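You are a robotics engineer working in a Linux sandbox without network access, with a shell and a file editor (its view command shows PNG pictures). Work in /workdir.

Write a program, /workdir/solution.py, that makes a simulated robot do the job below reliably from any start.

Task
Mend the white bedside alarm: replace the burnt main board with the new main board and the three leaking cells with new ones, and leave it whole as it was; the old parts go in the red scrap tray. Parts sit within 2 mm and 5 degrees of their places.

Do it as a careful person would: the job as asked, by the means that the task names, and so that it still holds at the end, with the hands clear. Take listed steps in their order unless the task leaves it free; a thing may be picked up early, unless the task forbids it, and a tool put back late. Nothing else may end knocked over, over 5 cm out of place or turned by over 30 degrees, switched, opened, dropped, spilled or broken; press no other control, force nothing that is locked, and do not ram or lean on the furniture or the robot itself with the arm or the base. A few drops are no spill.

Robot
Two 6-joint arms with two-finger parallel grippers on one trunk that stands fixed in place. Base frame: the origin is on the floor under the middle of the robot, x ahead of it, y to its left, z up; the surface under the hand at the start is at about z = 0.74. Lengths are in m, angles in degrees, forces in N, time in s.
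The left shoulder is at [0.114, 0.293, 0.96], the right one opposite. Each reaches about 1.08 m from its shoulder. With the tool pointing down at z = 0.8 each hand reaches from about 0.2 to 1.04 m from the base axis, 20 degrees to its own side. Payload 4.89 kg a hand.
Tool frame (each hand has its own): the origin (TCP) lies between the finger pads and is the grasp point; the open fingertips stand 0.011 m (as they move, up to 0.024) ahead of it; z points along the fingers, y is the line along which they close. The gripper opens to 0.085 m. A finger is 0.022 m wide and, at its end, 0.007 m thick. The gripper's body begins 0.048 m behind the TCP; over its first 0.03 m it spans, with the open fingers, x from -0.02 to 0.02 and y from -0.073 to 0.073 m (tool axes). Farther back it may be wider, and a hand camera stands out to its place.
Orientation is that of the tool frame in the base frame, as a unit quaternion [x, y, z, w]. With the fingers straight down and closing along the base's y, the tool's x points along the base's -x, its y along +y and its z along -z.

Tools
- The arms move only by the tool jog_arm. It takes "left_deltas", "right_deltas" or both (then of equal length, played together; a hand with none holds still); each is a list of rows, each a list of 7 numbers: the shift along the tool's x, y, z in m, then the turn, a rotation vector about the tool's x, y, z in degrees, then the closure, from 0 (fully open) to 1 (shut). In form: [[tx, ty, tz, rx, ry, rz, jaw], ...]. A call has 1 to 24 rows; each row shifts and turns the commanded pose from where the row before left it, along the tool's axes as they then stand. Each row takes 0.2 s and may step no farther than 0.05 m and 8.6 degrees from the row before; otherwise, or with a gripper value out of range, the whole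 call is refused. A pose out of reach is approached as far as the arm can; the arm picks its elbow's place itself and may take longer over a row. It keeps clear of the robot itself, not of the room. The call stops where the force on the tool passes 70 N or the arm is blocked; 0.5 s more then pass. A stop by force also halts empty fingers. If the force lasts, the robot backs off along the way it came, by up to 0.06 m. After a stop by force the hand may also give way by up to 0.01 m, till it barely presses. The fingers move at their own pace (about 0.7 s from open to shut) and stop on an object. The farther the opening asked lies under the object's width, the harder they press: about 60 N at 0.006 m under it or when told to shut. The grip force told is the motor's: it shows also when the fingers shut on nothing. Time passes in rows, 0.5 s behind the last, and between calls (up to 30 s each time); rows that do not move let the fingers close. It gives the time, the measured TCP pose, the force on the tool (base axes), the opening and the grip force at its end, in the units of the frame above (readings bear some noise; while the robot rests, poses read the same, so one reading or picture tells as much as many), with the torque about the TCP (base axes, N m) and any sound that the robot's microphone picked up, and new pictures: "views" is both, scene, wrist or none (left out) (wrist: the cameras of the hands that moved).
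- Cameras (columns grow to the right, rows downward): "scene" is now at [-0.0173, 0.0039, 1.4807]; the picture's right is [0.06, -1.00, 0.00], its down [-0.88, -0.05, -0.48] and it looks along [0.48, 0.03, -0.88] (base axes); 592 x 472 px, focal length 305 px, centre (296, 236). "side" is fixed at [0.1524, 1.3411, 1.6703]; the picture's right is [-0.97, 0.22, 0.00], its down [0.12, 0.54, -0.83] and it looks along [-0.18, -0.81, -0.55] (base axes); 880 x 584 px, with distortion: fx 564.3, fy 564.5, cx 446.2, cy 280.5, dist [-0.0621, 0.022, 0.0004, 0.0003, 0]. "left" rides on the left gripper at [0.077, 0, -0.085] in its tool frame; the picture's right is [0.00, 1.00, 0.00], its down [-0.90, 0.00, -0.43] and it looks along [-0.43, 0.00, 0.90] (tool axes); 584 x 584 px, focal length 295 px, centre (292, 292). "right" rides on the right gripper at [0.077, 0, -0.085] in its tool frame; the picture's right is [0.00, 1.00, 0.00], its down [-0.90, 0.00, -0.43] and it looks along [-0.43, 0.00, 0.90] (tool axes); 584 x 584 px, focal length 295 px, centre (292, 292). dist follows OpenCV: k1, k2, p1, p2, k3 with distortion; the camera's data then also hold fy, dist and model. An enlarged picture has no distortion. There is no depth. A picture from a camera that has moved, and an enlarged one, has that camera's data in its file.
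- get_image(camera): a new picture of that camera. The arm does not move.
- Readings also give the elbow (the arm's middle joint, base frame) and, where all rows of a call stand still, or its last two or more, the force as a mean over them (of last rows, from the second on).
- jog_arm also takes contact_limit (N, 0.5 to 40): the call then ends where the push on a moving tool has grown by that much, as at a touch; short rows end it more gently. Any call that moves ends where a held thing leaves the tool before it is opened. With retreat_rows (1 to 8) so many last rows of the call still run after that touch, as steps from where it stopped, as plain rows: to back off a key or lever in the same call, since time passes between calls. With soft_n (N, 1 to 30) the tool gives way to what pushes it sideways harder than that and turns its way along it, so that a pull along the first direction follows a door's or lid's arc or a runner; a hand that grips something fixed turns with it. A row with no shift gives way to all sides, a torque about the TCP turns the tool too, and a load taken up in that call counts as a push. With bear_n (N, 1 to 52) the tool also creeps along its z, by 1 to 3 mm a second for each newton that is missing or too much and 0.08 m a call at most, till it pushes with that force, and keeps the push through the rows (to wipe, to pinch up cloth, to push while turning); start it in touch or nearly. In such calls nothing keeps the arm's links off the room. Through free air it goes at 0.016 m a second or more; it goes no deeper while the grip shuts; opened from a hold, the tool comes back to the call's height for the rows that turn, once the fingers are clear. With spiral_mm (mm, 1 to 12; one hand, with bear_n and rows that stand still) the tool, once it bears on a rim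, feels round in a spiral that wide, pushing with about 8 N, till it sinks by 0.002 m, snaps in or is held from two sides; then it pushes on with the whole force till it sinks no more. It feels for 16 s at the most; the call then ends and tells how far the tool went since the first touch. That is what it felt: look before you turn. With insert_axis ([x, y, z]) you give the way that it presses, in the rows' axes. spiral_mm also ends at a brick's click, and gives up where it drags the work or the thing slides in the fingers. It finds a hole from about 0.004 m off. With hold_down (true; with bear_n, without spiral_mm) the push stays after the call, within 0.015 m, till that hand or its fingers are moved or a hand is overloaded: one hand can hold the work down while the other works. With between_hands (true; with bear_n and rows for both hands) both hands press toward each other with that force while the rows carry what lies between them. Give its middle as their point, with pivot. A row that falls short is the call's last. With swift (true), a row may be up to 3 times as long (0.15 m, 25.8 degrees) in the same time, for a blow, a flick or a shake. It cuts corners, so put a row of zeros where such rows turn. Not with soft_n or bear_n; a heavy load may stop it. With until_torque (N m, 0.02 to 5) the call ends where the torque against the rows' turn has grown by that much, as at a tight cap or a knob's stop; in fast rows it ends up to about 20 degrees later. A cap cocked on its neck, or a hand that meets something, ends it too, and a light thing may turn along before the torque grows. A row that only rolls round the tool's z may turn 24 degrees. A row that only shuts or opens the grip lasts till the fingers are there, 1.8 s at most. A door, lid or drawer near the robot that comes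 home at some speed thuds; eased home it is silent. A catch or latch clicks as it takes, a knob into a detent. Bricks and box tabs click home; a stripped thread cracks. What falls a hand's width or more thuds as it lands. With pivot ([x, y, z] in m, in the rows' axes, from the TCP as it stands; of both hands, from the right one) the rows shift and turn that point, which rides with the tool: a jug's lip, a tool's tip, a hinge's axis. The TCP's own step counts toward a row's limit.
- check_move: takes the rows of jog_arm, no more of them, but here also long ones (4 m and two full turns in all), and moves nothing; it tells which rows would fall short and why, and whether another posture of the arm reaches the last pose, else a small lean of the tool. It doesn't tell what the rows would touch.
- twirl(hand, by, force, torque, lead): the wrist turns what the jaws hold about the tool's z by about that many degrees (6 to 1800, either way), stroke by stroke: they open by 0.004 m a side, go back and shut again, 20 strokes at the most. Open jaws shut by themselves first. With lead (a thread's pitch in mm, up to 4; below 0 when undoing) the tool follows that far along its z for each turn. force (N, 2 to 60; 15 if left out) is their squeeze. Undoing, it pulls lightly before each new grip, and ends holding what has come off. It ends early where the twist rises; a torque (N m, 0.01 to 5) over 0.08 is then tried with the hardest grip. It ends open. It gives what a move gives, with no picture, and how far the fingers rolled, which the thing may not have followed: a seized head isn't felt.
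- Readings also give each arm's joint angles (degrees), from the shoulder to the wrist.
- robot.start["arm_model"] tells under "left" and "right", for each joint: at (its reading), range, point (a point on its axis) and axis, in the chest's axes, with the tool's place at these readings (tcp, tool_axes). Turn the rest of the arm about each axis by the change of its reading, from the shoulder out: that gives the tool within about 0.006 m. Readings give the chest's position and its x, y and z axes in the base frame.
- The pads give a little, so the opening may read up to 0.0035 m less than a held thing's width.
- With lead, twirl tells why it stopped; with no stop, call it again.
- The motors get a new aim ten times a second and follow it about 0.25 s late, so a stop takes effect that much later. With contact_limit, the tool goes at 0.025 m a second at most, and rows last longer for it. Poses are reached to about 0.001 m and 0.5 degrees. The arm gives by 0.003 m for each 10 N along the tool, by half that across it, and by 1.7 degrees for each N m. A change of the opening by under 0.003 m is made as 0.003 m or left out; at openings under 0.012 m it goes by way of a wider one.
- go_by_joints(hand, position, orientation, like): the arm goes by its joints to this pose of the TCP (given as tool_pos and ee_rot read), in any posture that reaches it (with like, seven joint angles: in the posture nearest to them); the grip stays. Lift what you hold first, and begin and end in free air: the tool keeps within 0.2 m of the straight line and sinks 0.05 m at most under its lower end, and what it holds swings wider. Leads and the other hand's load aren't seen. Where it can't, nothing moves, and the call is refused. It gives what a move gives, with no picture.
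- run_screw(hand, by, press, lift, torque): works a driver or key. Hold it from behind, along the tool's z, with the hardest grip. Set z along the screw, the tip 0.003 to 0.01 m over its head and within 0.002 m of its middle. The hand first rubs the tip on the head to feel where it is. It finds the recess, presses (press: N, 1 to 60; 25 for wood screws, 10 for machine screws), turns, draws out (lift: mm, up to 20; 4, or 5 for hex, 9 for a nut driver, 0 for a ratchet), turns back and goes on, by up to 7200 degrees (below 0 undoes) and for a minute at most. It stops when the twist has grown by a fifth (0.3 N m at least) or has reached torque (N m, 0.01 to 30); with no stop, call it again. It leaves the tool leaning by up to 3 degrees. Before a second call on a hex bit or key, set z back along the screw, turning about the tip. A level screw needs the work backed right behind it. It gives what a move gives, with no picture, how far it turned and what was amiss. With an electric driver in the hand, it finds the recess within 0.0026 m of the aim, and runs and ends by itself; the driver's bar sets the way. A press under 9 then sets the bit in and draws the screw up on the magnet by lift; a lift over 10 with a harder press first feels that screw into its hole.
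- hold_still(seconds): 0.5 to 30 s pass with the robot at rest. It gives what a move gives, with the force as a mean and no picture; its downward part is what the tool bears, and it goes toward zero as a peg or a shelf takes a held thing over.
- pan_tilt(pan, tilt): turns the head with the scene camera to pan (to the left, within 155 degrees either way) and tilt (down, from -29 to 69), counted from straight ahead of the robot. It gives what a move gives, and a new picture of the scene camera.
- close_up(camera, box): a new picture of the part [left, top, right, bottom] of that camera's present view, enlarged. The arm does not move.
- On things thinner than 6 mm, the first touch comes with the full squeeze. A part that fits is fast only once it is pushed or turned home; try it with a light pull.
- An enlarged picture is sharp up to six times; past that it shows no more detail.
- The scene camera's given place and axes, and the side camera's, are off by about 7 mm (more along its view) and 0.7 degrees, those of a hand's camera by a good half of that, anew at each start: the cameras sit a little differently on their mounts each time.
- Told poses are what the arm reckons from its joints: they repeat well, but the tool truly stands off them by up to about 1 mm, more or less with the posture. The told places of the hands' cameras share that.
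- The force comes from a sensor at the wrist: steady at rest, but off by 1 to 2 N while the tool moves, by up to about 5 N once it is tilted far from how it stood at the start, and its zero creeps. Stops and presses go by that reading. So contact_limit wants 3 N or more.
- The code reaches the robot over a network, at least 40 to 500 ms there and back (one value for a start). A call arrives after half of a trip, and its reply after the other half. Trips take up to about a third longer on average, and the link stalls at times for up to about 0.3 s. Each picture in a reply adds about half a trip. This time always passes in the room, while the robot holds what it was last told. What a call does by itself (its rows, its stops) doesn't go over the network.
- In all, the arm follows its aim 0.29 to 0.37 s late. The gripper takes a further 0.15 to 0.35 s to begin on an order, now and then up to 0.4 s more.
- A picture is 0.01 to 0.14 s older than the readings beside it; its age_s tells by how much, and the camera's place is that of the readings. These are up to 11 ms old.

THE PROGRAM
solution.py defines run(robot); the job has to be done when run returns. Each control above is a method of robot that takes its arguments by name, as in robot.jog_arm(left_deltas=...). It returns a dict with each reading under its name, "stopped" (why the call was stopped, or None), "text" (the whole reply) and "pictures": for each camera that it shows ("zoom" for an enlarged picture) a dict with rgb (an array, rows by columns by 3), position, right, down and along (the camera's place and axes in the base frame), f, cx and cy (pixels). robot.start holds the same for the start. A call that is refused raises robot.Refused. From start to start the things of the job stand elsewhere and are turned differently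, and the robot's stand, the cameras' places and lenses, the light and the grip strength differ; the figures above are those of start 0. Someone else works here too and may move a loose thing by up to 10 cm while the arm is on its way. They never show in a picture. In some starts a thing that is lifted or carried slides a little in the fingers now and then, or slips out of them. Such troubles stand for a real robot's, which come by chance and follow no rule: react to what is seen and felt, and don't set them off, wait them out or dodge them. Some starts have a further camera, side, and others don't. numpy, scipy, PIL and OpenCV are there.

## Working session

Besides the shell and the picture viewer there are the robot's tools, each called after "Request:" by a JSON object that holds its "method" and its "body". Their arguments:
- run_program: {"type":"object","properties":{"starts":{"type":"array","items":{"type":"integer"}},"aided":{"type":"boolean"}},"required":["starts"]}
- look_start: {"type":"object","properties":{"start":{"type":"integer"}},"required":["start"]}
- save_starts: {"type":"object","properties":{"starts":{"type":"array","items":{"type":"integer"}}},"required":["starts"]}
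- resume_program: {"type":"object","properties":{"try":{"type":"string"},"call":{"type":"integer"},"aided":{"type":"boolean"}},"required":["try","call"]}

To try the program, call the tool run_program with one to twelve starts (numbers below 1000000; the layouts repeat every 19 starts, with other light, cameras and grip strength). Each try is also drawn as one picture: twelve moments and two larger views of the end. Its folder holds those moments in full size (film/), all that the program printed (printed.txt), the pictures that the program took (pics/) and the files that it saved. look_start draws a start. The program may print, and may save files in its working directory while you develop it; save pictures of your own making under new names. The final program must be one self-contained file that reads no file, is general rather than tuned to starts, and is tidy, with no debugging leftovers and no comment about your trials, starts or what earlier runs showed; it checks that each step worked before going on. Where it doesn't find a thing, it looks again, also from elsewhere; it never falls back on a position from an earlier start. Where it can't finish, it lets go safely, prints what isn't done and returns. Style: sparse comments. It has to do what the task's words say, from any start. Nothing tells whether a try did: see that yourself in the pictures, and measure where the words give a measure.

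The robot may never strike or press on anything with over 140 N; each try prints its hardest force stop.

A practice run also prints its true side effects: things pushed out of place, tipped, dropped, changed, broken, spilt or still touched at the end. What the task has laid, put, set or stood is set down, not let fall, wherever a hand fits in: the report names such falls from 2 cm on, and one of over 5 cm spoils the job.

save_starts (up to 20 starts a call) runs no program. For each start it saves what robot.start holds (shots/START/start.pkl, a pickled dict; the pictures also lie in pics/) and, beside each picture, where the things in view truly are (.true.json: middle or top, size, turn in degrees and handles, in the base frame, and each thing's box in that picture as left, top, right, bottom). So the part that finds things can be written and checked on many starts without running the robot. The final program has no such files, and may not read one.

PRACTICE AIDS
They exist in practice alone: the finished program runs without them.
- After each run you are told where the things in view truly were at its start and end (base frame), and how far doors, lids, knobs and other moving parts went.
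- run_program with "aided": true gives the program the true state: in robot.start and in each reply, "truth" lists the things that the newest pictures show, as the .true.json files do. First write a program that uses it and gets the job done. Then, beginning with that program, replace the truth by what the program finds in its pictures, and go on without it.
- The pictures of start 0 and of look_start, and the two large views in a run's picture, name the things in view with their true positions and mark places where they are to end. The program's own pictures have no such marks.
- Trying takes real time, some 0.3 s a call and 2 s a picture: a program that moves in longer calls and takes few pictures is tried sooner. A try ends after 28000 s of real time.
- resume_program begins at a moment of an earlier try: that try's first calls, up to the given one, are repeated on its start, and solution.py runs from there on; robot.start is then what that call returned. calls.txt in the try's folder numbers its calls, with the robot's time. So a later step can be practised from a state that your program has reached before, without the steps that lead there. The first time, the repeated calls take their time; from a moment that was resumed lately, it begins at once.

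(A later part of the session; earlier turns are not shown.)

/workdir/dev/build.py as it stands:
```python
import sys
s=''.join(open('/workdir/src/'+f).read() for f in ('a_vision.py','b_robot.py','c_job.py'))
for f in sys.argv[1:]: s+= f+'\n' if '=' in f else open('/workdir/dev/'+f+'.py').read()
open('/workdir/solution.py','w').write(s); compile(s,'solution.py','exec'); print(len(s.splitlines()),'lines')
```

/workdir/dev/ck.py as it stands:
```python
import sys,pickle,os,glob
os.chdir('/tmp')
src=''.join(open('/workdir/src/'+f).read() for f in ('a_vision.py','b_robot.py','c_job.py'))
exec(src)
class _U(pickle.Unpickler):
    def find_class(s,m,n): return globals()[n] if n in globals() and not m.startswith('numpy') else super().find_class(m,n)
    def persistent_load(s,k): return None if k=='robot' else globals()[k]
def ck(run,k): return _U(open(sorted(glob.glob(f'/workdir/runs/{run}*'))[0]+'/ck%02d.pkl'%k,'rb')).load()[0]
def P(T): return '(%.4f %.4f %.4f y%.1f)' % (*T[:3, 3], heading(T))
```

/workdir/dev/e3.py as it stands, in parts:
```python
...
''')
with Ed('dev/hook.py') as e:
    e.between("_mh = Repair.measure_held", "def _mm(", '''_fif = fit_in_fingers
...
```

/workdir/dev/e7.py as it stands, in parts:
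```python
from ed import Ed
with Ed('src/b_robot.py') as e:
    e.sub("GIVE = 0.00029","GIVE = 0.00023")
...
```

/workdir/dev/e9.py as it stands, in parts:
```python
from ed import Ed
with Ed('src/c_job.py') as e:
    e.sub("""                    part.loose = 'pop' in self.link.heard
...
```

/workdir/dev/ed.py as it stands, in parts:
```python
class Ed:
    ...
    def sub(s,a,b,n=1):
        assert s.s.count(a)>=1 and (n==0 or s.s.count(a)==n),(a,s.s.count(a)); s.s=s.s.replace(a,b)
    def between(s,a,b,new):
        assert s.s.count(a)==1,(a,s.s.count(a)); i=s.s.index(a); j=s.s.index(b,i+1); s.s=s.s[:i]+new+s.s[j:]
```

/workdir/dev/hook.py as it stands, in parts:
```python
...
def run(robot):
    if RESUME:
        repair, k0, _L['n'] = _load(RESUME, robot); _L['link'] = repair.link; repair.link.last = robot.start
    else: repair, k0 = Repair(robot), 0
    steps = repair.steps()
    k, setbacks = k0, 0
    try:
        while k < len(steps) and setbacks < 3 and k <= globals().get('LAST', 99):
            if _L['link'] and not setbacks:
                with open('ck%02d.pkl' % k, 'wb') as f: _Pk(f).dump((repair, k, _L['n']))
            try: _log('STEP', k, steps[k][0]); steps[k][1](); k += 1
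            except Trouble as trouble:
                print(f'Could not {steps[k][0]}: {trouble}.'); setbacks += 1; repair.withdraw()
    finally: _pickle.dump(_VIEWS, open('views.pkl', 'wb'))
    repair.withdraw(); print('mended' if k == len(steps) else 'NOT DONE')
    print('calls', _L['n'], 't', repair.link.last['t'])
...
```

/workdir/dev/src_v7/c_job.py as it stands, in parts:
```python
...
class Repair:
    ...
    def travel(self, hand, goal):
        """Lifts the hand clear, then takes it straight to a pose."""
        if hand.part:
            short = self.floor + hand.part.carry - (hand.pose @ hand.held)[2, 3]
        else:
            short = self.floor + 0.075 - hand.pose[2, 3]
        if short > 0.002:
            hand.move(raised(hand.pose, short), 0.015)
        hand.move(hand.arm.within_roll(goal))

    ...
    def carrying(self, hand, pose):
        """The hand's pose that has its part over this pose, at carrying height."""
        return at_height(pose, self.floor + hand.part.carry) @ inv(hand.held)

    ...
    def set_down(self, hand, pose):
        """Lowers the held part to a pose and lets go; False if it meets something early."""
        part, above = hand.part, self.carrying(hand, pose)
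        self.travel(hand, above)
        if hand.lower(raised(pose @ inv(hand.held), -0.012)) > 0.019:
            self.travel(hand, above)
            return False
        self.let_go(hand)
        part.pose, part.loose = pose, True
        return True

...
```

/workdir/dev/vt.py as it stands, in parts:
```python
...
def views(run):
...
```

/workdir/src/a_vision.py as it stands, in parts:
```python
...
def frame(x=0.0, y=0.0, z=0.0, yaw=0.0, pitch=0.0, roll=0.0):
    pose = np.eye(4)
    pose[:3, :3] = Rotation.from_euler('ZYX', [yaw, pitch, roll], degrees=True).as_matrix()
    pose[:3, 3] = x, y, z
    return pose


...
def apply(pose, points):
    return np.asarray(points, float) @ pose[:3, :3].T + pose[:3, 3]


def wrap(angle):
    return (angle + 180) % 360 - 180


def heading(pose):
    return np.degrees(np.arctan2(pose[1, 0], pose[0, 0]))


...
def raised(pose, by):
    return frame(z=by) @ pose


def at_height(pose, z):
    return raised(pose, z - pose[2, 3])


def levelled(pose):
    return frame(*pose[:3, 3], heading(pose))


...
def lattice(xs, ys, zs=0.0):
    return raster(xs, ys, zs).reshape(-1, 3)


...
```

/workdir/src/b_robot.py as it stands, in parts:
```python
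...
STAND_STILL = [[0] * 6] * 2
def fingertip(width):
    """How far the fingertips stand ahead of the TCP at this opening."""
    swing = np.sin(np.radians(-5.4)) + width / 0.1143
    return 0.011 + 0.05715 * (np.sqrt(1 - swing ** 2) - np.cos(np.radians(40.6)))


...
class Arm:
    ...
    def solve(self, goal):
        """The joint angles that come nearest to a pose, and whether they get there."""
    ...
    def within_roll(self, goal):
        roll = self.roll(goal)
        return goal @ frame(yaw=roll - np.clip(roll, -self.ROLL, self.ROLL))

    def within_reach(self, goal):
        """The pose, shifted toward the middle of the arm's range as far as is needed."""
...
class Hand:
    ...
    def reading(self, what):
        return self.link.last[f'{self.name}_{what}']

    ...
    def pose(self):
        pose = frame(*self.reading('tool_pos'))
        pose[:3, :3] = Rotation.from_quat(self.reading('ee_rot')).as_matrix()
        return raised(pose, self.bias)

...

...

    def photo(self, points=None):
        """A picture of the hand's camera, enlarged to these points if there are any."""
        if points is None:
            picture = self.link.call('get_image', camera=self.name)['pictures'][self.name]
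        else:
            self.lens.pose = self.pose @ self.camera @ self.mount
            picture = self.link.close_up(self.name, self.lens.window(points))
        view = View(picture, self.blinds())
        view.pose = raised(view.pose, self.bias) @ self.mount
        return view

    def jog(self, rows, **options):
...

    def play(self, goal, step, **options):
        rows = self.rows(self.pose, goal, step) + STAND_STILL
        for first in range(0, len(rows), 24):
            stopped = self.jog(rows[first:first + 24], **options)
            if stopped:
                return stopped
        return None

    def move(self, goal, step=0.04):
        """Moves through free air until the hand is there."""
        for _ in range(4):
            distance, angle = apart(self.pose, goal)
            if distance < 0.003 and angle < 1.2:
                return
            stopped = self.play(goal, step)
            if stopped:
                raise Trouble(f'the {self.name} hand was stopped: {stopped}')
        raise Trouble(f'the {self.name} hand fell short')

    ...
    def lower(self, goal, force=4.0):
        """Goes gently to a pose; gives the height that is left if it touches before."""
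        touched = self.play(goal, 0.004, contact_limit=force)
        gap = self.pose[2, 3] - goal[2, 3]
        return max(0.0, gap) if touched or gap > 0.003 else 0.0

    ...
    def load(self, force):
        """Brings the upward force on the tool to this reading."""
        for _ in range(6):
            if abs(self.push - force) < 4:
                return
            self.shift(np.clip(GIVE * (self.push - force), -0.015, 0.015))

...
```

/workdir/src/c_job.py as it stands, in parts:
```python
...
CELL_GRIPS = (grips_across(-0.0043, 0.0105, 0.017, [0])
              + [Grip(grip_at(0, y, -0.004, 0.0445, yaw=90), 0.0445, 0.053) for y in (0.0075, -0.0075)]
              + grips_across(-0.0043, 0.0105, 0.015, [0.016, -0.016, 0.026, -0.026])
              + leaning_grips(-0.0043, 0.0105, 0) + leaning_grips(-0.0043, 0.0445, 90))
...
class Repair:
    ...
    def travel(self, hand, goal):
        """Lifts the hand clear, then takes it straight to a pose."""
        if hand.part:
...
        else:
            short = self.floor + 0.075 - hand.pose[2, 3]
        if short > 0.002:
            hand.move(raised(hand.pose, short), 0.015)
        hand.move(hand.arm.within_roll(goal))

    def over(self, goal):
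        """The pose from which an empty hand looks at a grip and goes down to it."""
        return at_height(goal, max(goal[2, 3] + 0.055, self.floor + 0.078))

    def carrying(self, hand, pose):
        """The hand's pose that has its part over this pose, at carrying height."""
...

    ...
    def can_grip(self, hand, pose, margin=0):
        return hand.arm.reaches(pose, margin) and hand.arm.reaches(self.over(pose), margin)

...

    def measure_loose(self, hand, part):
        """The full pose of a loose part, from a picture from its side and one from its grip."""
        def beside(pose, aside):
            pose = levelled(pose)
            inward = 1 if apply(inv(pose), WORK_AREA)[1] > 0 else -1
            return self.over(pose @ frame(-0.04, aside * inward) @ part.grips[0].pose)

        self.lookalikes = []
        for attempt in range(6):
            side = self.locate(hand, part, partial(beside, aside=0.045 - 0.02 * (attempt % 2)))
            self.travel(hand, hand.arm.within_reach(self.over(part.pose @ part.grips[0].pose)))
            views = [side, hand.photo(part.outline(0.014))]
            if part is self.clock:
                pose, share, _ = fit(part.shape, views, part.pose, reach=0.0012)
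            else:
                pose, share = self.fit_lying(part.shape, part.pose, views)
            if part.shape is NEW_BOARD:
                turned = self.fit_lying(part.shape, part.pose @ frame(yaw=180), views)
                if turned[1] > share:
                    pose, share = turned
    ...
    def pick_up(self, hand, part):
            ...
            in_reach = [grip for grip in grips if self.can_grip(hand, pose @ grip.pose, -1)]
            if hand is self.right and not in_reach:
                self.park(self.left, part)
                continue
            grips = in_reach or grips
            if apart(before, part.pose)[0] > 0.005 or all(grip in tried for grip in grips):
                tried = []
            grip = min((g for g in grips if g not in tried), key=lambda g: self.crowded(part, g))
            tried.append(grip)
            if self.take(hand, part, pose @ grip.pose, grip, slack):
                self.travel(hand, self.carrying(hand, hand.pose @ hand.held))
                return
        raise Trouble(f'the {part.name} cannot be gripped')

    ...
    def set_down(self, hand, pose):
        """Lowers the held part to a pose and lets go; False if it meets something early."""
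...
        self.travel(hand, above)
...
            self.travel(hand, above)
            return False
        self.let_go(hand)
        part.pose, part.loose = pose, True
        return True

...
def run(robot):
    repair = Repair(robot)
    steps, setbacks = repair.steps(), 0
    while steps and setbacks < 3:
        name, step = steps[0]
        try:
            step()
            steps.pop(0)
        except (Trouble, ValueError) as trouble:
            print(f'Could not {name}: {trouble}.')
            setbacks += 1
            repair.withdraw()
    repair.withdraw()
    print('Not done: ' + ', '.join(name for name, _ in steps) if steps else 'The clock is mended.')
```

```bash
cd /workdir && cat > /tmp/e.py <<'EOF'
import sys; sys.path.insert(0,'/workdir/dev')
from ed import Ed
with Ed('src/b_robot.py') as e:
    e.sub('''    def photo(self, points=None):
''','''    def jut(self, pose):
        """How much lower than usual the held part or the fingertips reach, with the part at this pose."""
        tips = apply(inv(self.held), lattice([-0.011, 0.011], 0, fingertip(self.width)))
        lowest = apply(pose, np.vstack([tips, lattice(*self.part.shape.box.T)]))[:, 2].min()
        return max(0.0, pose[2, 3] - self.part.rest - lowest)

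    def photo(self, points=None):
''')
with Ed('src/c_job.py') as e:
    e.sub("""            short = self.floor + hand.part.carry - (hand.pose @ hand.held)[2, 3]
""","""            short = self.carrying(hand, hand.pose @ hand.held)[2, 3] - hand.pose[2, 3]
""")
    e.sub("return at_height(pose, self.floor + hand.part.carry) @ inv(hand.held)","return at_height(pose, self.floor + hand.part.carry + hand.jut(pose)) @ inv(hand.held)")
    e.sub("""        part, above = hand.part, self.carrying(hand, pose)
        self.travel(hand, above)
        if hand.lower(raised(pose @ inv(hand.held), -0.012)) > 0.019:
""","""        landing = min((pose @ frame(pitch=pitch) for pitch in (0, 7, -7, 14, -14)), key=hand.jut)
        part, above = hand.part, self.carrying(hand, landing)
        self.travel(hand, above)
        if hand.lower(raised(landing @ inv(hand.held), hand.jut(landing) - 0.012)) > 0.019:
""")
EOF
grep -c "def jut" src/b_robot.py; python3 /tmp/e.py; python3 dev/build.py hook "RESUME='/workdir/runs/046_start107/ck09.pkl'" LAST=11; awk 'length>105 {print FILENAME":"FNR": "length}' src/*.py
```

```text
0
1702 lines
src/b_robot.py:155: 106
```

Request:
{"method": "resume_program", "body": {"try": "046_start107", "call": 226, "aided": true}}

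```text
start 107: the program ran to its end; ended at 615 s after 113 calls; force stops 0; side effects: none; picture: runs/047_start107/film.png
truly, at the start (base frame, m): clock front case middle [0.387, 0.168, 0.759], turned -134.0 degrees; new main board middle [0.344, -0.054, 0.764], turned -91.0 degrees; clock back shell middle [0.386, 0.169, 0.775], turned -134.0 degrees; new cell middle [0.268, -0.058, 0.756], turned -54.0 degrees; new cell middle [0.248, -0.226, 0.753], turned 87.0 degrees; new cell middle [0.315, -0.243, 0.753], turned 16.0 degrees; battery bay lid middle [0.376, 0.159, 0.785], turned -134.0 degrees; red scrap tray top [0.496, -0.045, 0.755], turned 139.0 degrees; scrap tray middle [0.496, -0.045, 0.764], turned 139.0 degrees; teal t-shirt middle [0.594, 0.587, 0.776], its own corners (two of the hem, then the upper outer ends) [[0.539, 0.542, 0.741], [0.576, 0.658, 0.741], [0.517, 0.587, 0.744], [0.618, 0.507, 0.741]], the middle of its top edge [0.553, 0.507, 0.762], 14% lying open; project board middle [0.422, 0.084, 0.75], turned -91.0 degrees; leaflet middle [0.745, 0.201, 0.873], turned -89.0 degrees; banana plug middle [0.454, 0.698, 0.746], turned 180.0 degrees; banana plug middle [0.416, 0.698, 0.746], turned 180.0 degrees; banana plug middle [0.374, 0.698, 0.746], turned 180.0 degrees; banana plug middle [0.336, 0.698, 0.746], turned -180.0 degrees
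truly, at the end (base frame, m): clock front case middle [0.393, 0.168, 0.759], turned -134.0 degrees; new main board middle [0.408, 0.185, 0.767], turned -134.0 degrees; clock back shell middle [0.392, 0.17, 0.775], turned -134.0 degrees; new cell middle [0.382, 0.16, 0.784], turned -134.0 degrees; new cell middle [0.366, 0.142, 0.784], turned -134.0 degrees; new cell middle [0.399, 0.177, 0.784], turned -135.0 degrees; battery bay lid middle [0.315, 0.053, 0.758], turned -134.0 degrees; burnt main board middle [0.531, -0.073, 0.76], turned -131.0 degrees; leaking cell middle [0.493, -0.04, 0.76], turned -41.0 degrees; leaking cell middle [0.474, -0.025, 0.76], turned -40.0 degrees; leaking cell middle [0.452, -0.007, 0.76], turned -40.0 degrees; red scrap tray top [0.496, -0.045, 0.755], turned 139.0 degrees; teal t-shirt middle [0.594, 0.587, 0.776], its own corners (two of the hem, then the upper outer ends) [[0.539, 0.542, 0.741], [0.576, 0.658, 0.741], [0.517, 0.587, 0.744], [0.618, 0.507, 0.741]], the middle of its top edge [0.553, 0.507, 0.762], 14% lying open; banana plug middle [0.416, 0.698, 0.746], turned 180.0 degrees; banana plug middle [0.454, 0.698, 0.746], turned 180.0 degrees; banana plug middle [0.374, 0.698, 0.746], turned 180.0 degrees
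Could not fit new cell 1: the right hand fell short.
NOT DONE
calls 339 t 615.3
```

```bash
cd /workdir && cut -c1-170 runs/047_start107/log.txt | head -40
```

```text
 226  432.0  STEP 9 fit new cell 1
 226  432.0  > put_in new cell 1 20
 226  432.0   > pick_up right new cell 1
 229  436.9      search NEW_CELL r 0.018 (0.2553 -0.2278 0.7540 y166.8 p-0.0) 0.76
 229  436.9     = spot right new cell 1 True
 231  438.6     fit NEW_CELL (0.2458 -0.2260 0.7529 y-3.1 p-23.3) 1.00/0.48 ~ new cell [0.246, -0.226, 0.753] 87.0 22
 231  438.6    = measure_loose (0.2458 -0.2260 0.7529 y-3.1 p-23.3)
 237  446.2    EXC pick_up the right hand fell short
 237  446.2   EXC put_in the right hand fell short
 238  448.9  STEP 9 fit new cell 1
 238  448.9  > put_in new cell 1 20
 238  448.9   > pick_up right new cell 1
 242  456.3      search NEW_CELL r 0.018 (0.2434 -0.2260 0.7529 y-9.1 p0.0) 0.60
 242  456.3     = spot right new cell 1 True
 244  458.0     fit NEW_CELL (0.2465 -0.2259 0.7532 y-3.2 p-22.6) 0.98/0.63 ~ new cell [0.246, -0.226, 0.753] 87.0 22
 244  458.0    = measure_loose (0.2465 -0.2259 0.7532 y-3.2 p-22.6)
 247  465.0     !  stopped in row 16 (right hand): TOUCH
 247  465.0    = lower gap 1.7 side [0.2 0. ] right (0.2726 -0.2273 0.7753 y-3.3 p-0.1) F[0.2, -0.3, 0.0] w0.0141
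 248  466.4    = settle off [ 0.3 -0.4  0.3] 0.29
 249  467.9    = squeeze True right (0.2727 -0.2277 0.7764 y-3.3 p-0.2) F[0.1, 0.4, 0.5] w0.0099
 250  469.8   = held_squarely False [33.2 0.5 9.1 y-0.8]
 250  469.8   > transfer right new cell 1
 250  469.8    = free_place (0.4169 -0.1425 0.7562 y-134.4 p0.0)
 252  479.3     !  stopped in row 13 (right hand): TOUCH
 252  479.3    = lower gap 11.1 side [ 0.3 -0. ] right (0.3963 -0.1632 0.7795 y-133.8 p8.2) F[0.1, -0.8, -0.7] w0.0099
 255  484.4   > pick_up right new cell 1
 258  487.0      search NEW_CELL r 0.018 (0.4153 -0.1441 0.7562 y-134.4 p0.0) 0.82
 258  487.0     = spot right new cell 1 True
 260  488.8     fit NEW_CELL (0.4155 -0.1441 0.7565 y-134.7 p-0.5) 1.00/1.00 ~ new cell [0.417, -0.143, 0.756] -45.0 0
 260  488.8    = measure_loose (0.4156 -0.1441 0.7562 y-134.6 p-0.0)
 261  493.2    = lower gap 0.0 side [0.3 0.7] right (0.4159 -0.1434 0.7762 y-134.5 p-0.1) F[0.0, -0.1, 0.5] w0.0163
 262  494.5    = settle off [ 0.1 -0.4 -0.6] 0.28
 263  495.8    = squeeze True right (0.4156 -0.1445 0.7762 y-134.4 p0.3) F[0.2, -0.2, 0.6] w0.0099
 264  497.6   = held_squarely True [0.3 0.1 0.5 y-0.2]
 266  501.1    search OPEN_BAY r 0.015 (0.3919 0.1724 0.7509 y-133.6 p0.0) 0.51
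 266  501.1    fit OPEN_BAY (0.3924 0.1724 0.7509 y-134.4 p-0.0) 0.99/0.99 ~ clock front case [0.394, 0.171, 0.759] -134.0 0
 266  501.1   = spot right clock True
 267  501.1    held sunk -0.6 1.00 at (0.3665 0.1446 0.8001 y135.5 p-0.1) ~ new cell [0.368, 0.144, 0.8] -134.0 1
 267  501.1   = has_slid no
 268  503.1    = settle off [ 0.1  0.3 -0.2] 0.26
```

```bash
cd /workdir/dev && cat > /tmp/t.py <<'EOF'
import sys; sys.path.insert(0,'/workdir/dev')
exec(open('/workdir/dev/ck.py').read())
r=ck('046_start107',9); h=r.right
print(P(h.pose), h.arm.solve(h.pose)[0].round(1), h.reading('joint angles'))
for T in (frame(0.2458,-0.2260,0.7529,-3.1), frame(0.2465,-0.2259,0.7532,-3.2)):
  for i,g in enumerate(CELL_GRIPS):
    G=T@g.pose; a,ok=h.arm.solve(G); b,ok2=h.arm.solve(r.over(G)); print(i,r.can_grip(h,G,-1),a.round(1),b.round(1), P(G))
print(r.link.robot)
EOF
python3 /tmp/t.py; sed -n 228,240p ../runs/047_start107/calls.txt; python3 - <<'EOF'
import pickle
s=pickle.load(open('/workdir/shots/0/start.pkl','rb')); print(s['arm_model']['right']['range'])
EOF
```

```text
(0.3920 0.1712 0.8368 y-134.2) [ 49.4  35.2  90.4 125.7  90.3   3.6] [49.4, 35.3, 0.0, 90.2, 125.6, 90.3, 3.6]
0 False [  16.3    0.3  160.3  160.5   90.  -160.6] [  16.4  -17.1  156.   138.9   90.  -160.5] (0.2458 -0.2260 0.7734 y-3.1)
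1 False [ 18.    1.9 159.5 161.5  90.  111.1] [ 18.  -15.7 155.2 139.5  90.  111.2] (0.2462 -0.2185 0.7711 y86.9)
2 False [ 14.5   0.2 161.3 161.5  90.  107.6] [ 14.6 -18.6 156.7 138.1  90.  107.7] (0.2454 -0.2335 0.7711 y86.9)
3 False [  15.1    1.8  158.6  160.4   90.  -161.8] [  15.1  -14.5  154.6  140.    90.  -161.8] (0.2618 -0.2269 0.7734 y-3.1)
4 False [  17.7   -1.4  161.9  160.5   90.  -159.2] [  17.7  -19.8  157.3  137.5   90.  -159.1] (0.2298 -0.2251 0.7734 y-3.1)
5 False [  14.4    2.8  157.5  160.3   90.  -162.5] [  14.4  -13.   153.6  140.7   90.  -162.5] (0.2718 -0.2274 0.7734 y-3.1)
6 False [  18.7   -2.4  162.8  160.4   90.  -158.2] [  18.7  -21.5  158.   136.5   90.  -158.2] (0.2198 -0.2246 0.7734 y-3.1)
7 True [  11.     3.8  148.7  133.    85.2 -166.7] [  11.    -7.4  145.1  118.3   85.2 -166.7] (0.2499 -0.2262 0.7756 y-3.1)
8 False [  26.4   19.7  169.3 -153.4   99.7 -152. ] [  26.5  -14.6  165.8  168.8   99.7 -151.9] (0.2417 -0.2258 0.7756 y-3.1)
9 True [ 32.5   7.7 148.8 144.6 106.2 127.3] [ 32.5  -4.2 145.7 129.5 106.2 127.3] (0.2460 -0.2227 0.7732 y86.9)
10 False [ -8.6  -5.  170.3 163.3  70.1  84.1] [ -8.6 -33.8 164.  128.3  70.1  84.1] (0.2456 -0.2293 0.7732 y86.9)
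0 False [  16.3    0.2  160.2  160.4   90.  -160.5] [  16.3  -17.   155.9  138.9   90.  -160.5] (0.2465 -0.2259 0.7737 y-3.2)
1 False [ 18.    1.9 159.4 161.3  90.  111.2] [ 18.  -15.6 155.2 139.6  90.  111.2] (0.2469 -0.2184 0.7714 y86.8)
2 False [ 14.5   0.2 161.2 161.4  90.  107.7] [ 14.6 -18.4 156.6 138.2  90.  107.8] (0.2461 -0.2334 0.7714 y86.8)
3 False [  15.1    1.8  158.5  160.3   90.  -161.7] [  15.1  -14.4  154.5  140.1   90.  -161.7] (0.2625 -0.2268 0.7737 y-3.2)
4 False [  17.7   -1.4  161.8  160.4   90.  -159.1] [  17.7  -19.6  157.2  137.6   90.  -159.1] (0.2305 -0.2250 0.7737 y-3.2)
5 True [  14.4    2.8  157.4  160.2   90.  -162.4] [  14.4  -12.9  153.6  140.7   90.  -162.4] (0.2725 -0.2274 0.7737 y-3.2)
6 False [  18.7   -2.4  162.7  160.3   90.  -158.1] [  18.7  -21.3  158.   136.6   90.  -158.1] (0.2205 -0.2244 0.7737 y-3.2)
7 True [  11.     3.8  148.6  133.    85.2 -166.7] [  10.9   -7.3  145.   118.2   85.2 -166.7] (0.2506 -0.2261 0.7759 y-3.2)
8 False [  26.4   19.4  169.2 -153.8   99.7 -151.9] [  26.4  -14.5  165.7  168.8   99.7 -151.9] (0.2424 -0.2257 0.7759 y-3.2)
9 True [ 32.4   7.7 148.7 144.5 106.1 127.3] [ 32.5  -4.1 145.7 129.5 106.2 127.4] (0.2467 -0.2226 0.7735 y86.8)
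10 False [ -8.6  -5.  170.1 163.2  70.1  84.3] [ -8.6 -33.5 164.  128.6  70.1  84.3] (0.2463 -0.2292 0.7735 y86.8)
None
228 436.9 s jog_arm
229 436.9 s close_up
230 438.6 s jog_arm
231 438.7 s close_up
232 440.1 s jog_arm
233 442.4 s jog_arm
234 443.4 s jog_arm
235 444.3 s jog_arm
236 445.2 s jog_arm
237 446.2 s jog_arm
238 448.9 s jog_arm
239 449.8 s jog_arm
240 455.4 s jog_arm
[[-170.0, 170.0], [-95.0, 112.0], [0.0, 0.0], [2.0, 164.0], [-66.0, 273.0], [-170.0, 170.0], [-175.0, 175.0]]
```

```bash
cd /workdir/dev && cat >> /tmp/t.py <<'EOF'
V=pickle.load(open('/workdir/runs/047_start107/views.pkl','rb'))
for n,name,pose,blinds,hp,held,truth in V[:4]: print(n,P(hp),h.arm.solve(hp)[0].round(1))
hp=V[1][4]; G=h.arm.within_roll(frame(0.2458,-0.2260,0.7529,-3.1)@CELL_GRIPS[7].pose)
rows=h.rows(hp,h.arm.within_roll(r.over(G)),0.04); print(len(rows)); print(np.round(rows,3)[[0,-1]])
EOF
python3 /tmp/t.py | tail -8; ls ../runs/047_start107/film
```

```text
None
229 (0.3025 -0.1921 0.8294 y167.0) [ 19.7  -4.4 147.2 142.9  90.3  32.7]
231 (0.2554 -0.2274 0.8298 y166.4) [ 15.1 -15.9 155.  138.8  89.8  28.7]
242 (0.2071 -0.1807 0.8289 y-3.1) [  30.2  -13.9  154.   139.7   90.3 -146.7]
244 (0.2436 -0.2253 0.8291 y-8.9) [  16.4  -17.7  156.3  138.9   89.7 -154.7]
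27
[[ 0.    -0.    -0.    -0.    -0.744 -7.054]
 [-0.    -0.     0.    -2.366 -0.753 -6.645]]
00_0s.png
01_35s.png
02_66s.png
03_91s.png
04_116s.png
05_147s.png
06_201s.png
07_252s.png
08_317s.png
09_392s.png
10_511s.png
11_615s.png
```

```bash
cd /workdir && cat > /tmp/e.py <<'EOF'
import sys; sys.path.insert(0,'/workdir/dev')
from ed import Ed
with Ed('src/b_robot.py') as e:
    e.between("    def play(self, goal, step, **options):\n","    def move(self",'''    def play(self, goal, step, **options):
        for _ in range(5):
            rows = self.rows(self.pose, goal, step) + STAND_STILL
            stopped = self.jog(rows[:24], **options)
            if stopped or len(rows) <= 24:
                break
        return stopped

''')
    e.sub("How much lower than usual the held part or the fingertips reach, with the part at this pose.","How much lower than usual the fingertips or the held part reach if it has this pose.")
with Ed('src/c_job.py') as e:
    e.sub("""            step()
            steps.pop(0)
""","""            step()
            steps, setbacks = steps[1:], 0
""")
    e.sub("""print(f'Could not {name}: {trouble}.')""","""print(f'Trouble in the step "{name}": {trouble}.')""")
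    e.sub("""            self.travel(hand, hand.arm.within_reach(self.over(part.pose @ part.grips[0].pose)))
            views = [side""","""            self.travel(hand, self.facing(hand, part))
            views = [side""")
    e.sub("""    def measure_loose(self, hand, part):
""","""    def facing(self, hand, part):
        return hand.arm.within_reach(self.over(levelled(part.pose) @ part.grips[0].pose))

    def measure_loose(self, hand, part):
""")
    e.sub("""            tried.append(grip)
""","""            tried.append(grip)
            if abs(wrap(heading(hand.pose) - heading(pose))) > 90:
                self.travel(hand, self.facing(hand, part))
""")
with Ed('dev/hook.py') as e:
    e.sub("steps[k][1](); k += 1\n","steps[k][1](); k += 1; setbacks = 0\n")
EOF
python3 /tmp/e.py; grep -n "part.pose = pose" src/c_job.py; sed -n '/def spot/,/def calibrate/p' src/c_job.py | grep -n "levelled"; python3 dev/build.py hook "RESUME='/workdir/runs/046_start107/ck09.pkl'" LAST=9
```

```text
264:        part.pose = pose
461:                part.pose = pose
7:        pose, score = search(part.shape, [view], levelled(part.pose), *near)
29:            elif apart(levelled(before), part.pose)[0] < 0.012 and apart(before, part.pose)[1] < 40:
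1707 lines
```

Request:
{"method": "resume_program", "body": {"try": "046_start107", "call": 226, "aided": true}}

```text
start 107: the program ran to its end; ended at 502 s after 37 calls; force stops 0; side effects: none; picture: runs/048_start107/film.png
truly, at the start (base frame, m): clock front case middle [0.387, 0.168, 0.759], turned -134.0 degrees; new main board middle [0.344, -0.054, 0.764], turned -91.0 degrees; clock back shell middle [0.386, 0.169, 0.775], turned -134.0 degrees; new cell middle [0.268, -0.058, 0.756], turned -54.0 degrees; new cell middle [0.248, -0.226, 0.753], turned 87.0 degrees; new cell middle [0.315, -0.243, 0.753], turned 16.0 degrees; battery bay lid middle [0.376, 0.159, 0.785], turned -134.0 degrees; red scrap tray top [0.496, -0.045, 0.755], turned 139.0 degrees; scrap tray middle [0.496, -0.045, 0.764], turned 139.0 degrees; teal t-shirt middle [0.594, 0.587, 0.776], its own corners (two of the hem, then the upper outer ends) [[0.539, 0.542, 0.741], [0.576, 0.658, 0.741], [0.517, 0.587, 0.744], [0.618, 0.507, 0.741]], the middle of its top edge [0.553, 0.507, 0.762], 14% lying open; project board middle [0.422, 0.084, 0.75], turned -91.0 degrees; leaflet middle [0.745, 0.201, 0.873], turned -89.0 degrees; banana plug middle [0.454, 0.698, 0.746], turned 180.0 degrees; banana plug middle [0.416, 0.698, 0.746], turned 180.0 degrees; banana plug middle [0.374, 0.698, 0.746], turned 180.0 degrees; banana plug middle [0.336, 0.698, 0.746], turned -180.0 degrees
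truly, at the end (base frame, m): clock front case middle [0.394, 0.171, 0.759], turned -134.0 degrees; clock back shell middle [0.393, 0.172, 0.775], turned -134.0 degrees; new cell middle [0.268, -0.058, 0.756], turned -54.0 degrees; new cell middle [0.366, 0.145, 0.784], turned -134.0 degrees; new cell middle [0.315, -0.245, 0.752], turned 17.0 degrees; battery bay lid middle [0.315, 0.053, 0.758], turned -134.0 degrees; burnt main board middle [0.531, -0.073, 0.76], turned -131.0 degrees; leaking cell middle [0.493, -0.04, 0.76], turned -41.0 degrees; leaking cell middle [0.474, -0.025, 0.76], turned -40.0 degrees; leaking cell middle [0.452, -0.007, 0.76], turned -40.0 degrees; red scrap tray top [0.496, -0.045, 0.755], turned 139.0 degrees; teal t-shirt middle [0.594, 0.587, 0.776], its own corners (two of the hem, then the upper outer ends) [[0.539, 0.542, 0.741], [0.576, 0.658, 0.741], [0.517, 0.587, 0.744], [0.618, 0.507, 0.741]], the middle of its top edge [0.553, 0.507, 0.762], 14% lying open; banana plug middle [0.416, 0.698, 0.746], turned 180.0 degrees; banana plug middle [0.454, 0.698, 0.746], turned 180.0 degrees; banana plug middle [0.374, 0.698, 0.746], turned 180.0 degrees; banana plug middle [0.336, 0.698, 0.746], turned -180.0 degrees
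NOT DONE
calls 263 t 502.2
```

```bash
cd /workdir && cut -c1-170 runs/048_start107/log.txt | head -22
```

```text
 226  432.0  STEP 9 fit new cell 1
 226  432.0  > put_in new cell 1 20
 226  432.0   > pick_up right new cell 1
 229  436.9      search NEW_CELL r 0.018 (0.2553 -0.2278 0.7540 y166.8 p-0.0) 0.77
 229  436.9     = spot right new cell 1 True
 231  438.6     fit NEW_CELL (0.2458 -0.2260 0.7529 y-3.1 p-23.2) 1.00/0.47 ~ new cell [0.246, -0.226, 0.753] 87.0 22
 231  438.6    = measure_loose (0.2458 -0.2260 0.7529 y-3.1 p-23.2)
 236  452.6    = lower gap 0.0 side [0.2 0.1] right (0.2501 -0.2261 0.7751 y-3.1 p19.8) F[-0.1, 0.3, 0.3] w0.0168
 236  452.6    = settle off [ 0.2  0.1 -0.5] 0.25
 237  453.9    = squeeze True right (0.2501 -0.2261 0.7751 y-3.1 p19.8) F[-0.2, 0.6, 0.2] w0.0099
 238  455.9   = held_squarely False [12.7 0.7 1.7 y-1.9]
 238  455.9   > transfer right new cell 1
 238  455.9    = free_place (0.4158 -0.1949 0.7562 y-91.2 p0.0)
 240  464.5     !  stopped in row 14 (right hand): TOUCH
 240  464.5    = lower gap 12.0 side [ 0.5 -0.3] right (0.4153 -0.2079 0.7765 y-89.4 p42.9) F[-1.7, 0.6, 0.5] w0.0099
 243  469.1   > pick_up right new cell 1
 246  472.4      search NEW_CELL r 0.018 (0.4166 -0.1957 0.7562 y-91.2 p0.0) 0.92
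 246  472.4     = spot right new cell 1 True
 248  474.1     fit NEW_CELL (0.4165 -0.1957 0.7559 y-91.2 p0.0) 1.00/1.00 ~ new cell [0.417, -0.195, 0.756] -1.0 3
 248  474.1    = measure_loose (0.4165 -0.1957 0.7561 y-91.2 p-0.0)
 249  478.5    = lower gap 0.0 side [-0.2  0. ] right (0.4163 -0.1957 0.7765 y-91.3 p0.2) F[0.0, 0.0, 0.5] w0.0168
 249  478.5    = settle off [-0.2  0.  -0. ] 0.27
```

```bash
cd /workdir && python3 dev/build.py hook
```

```text
1705 lines
```

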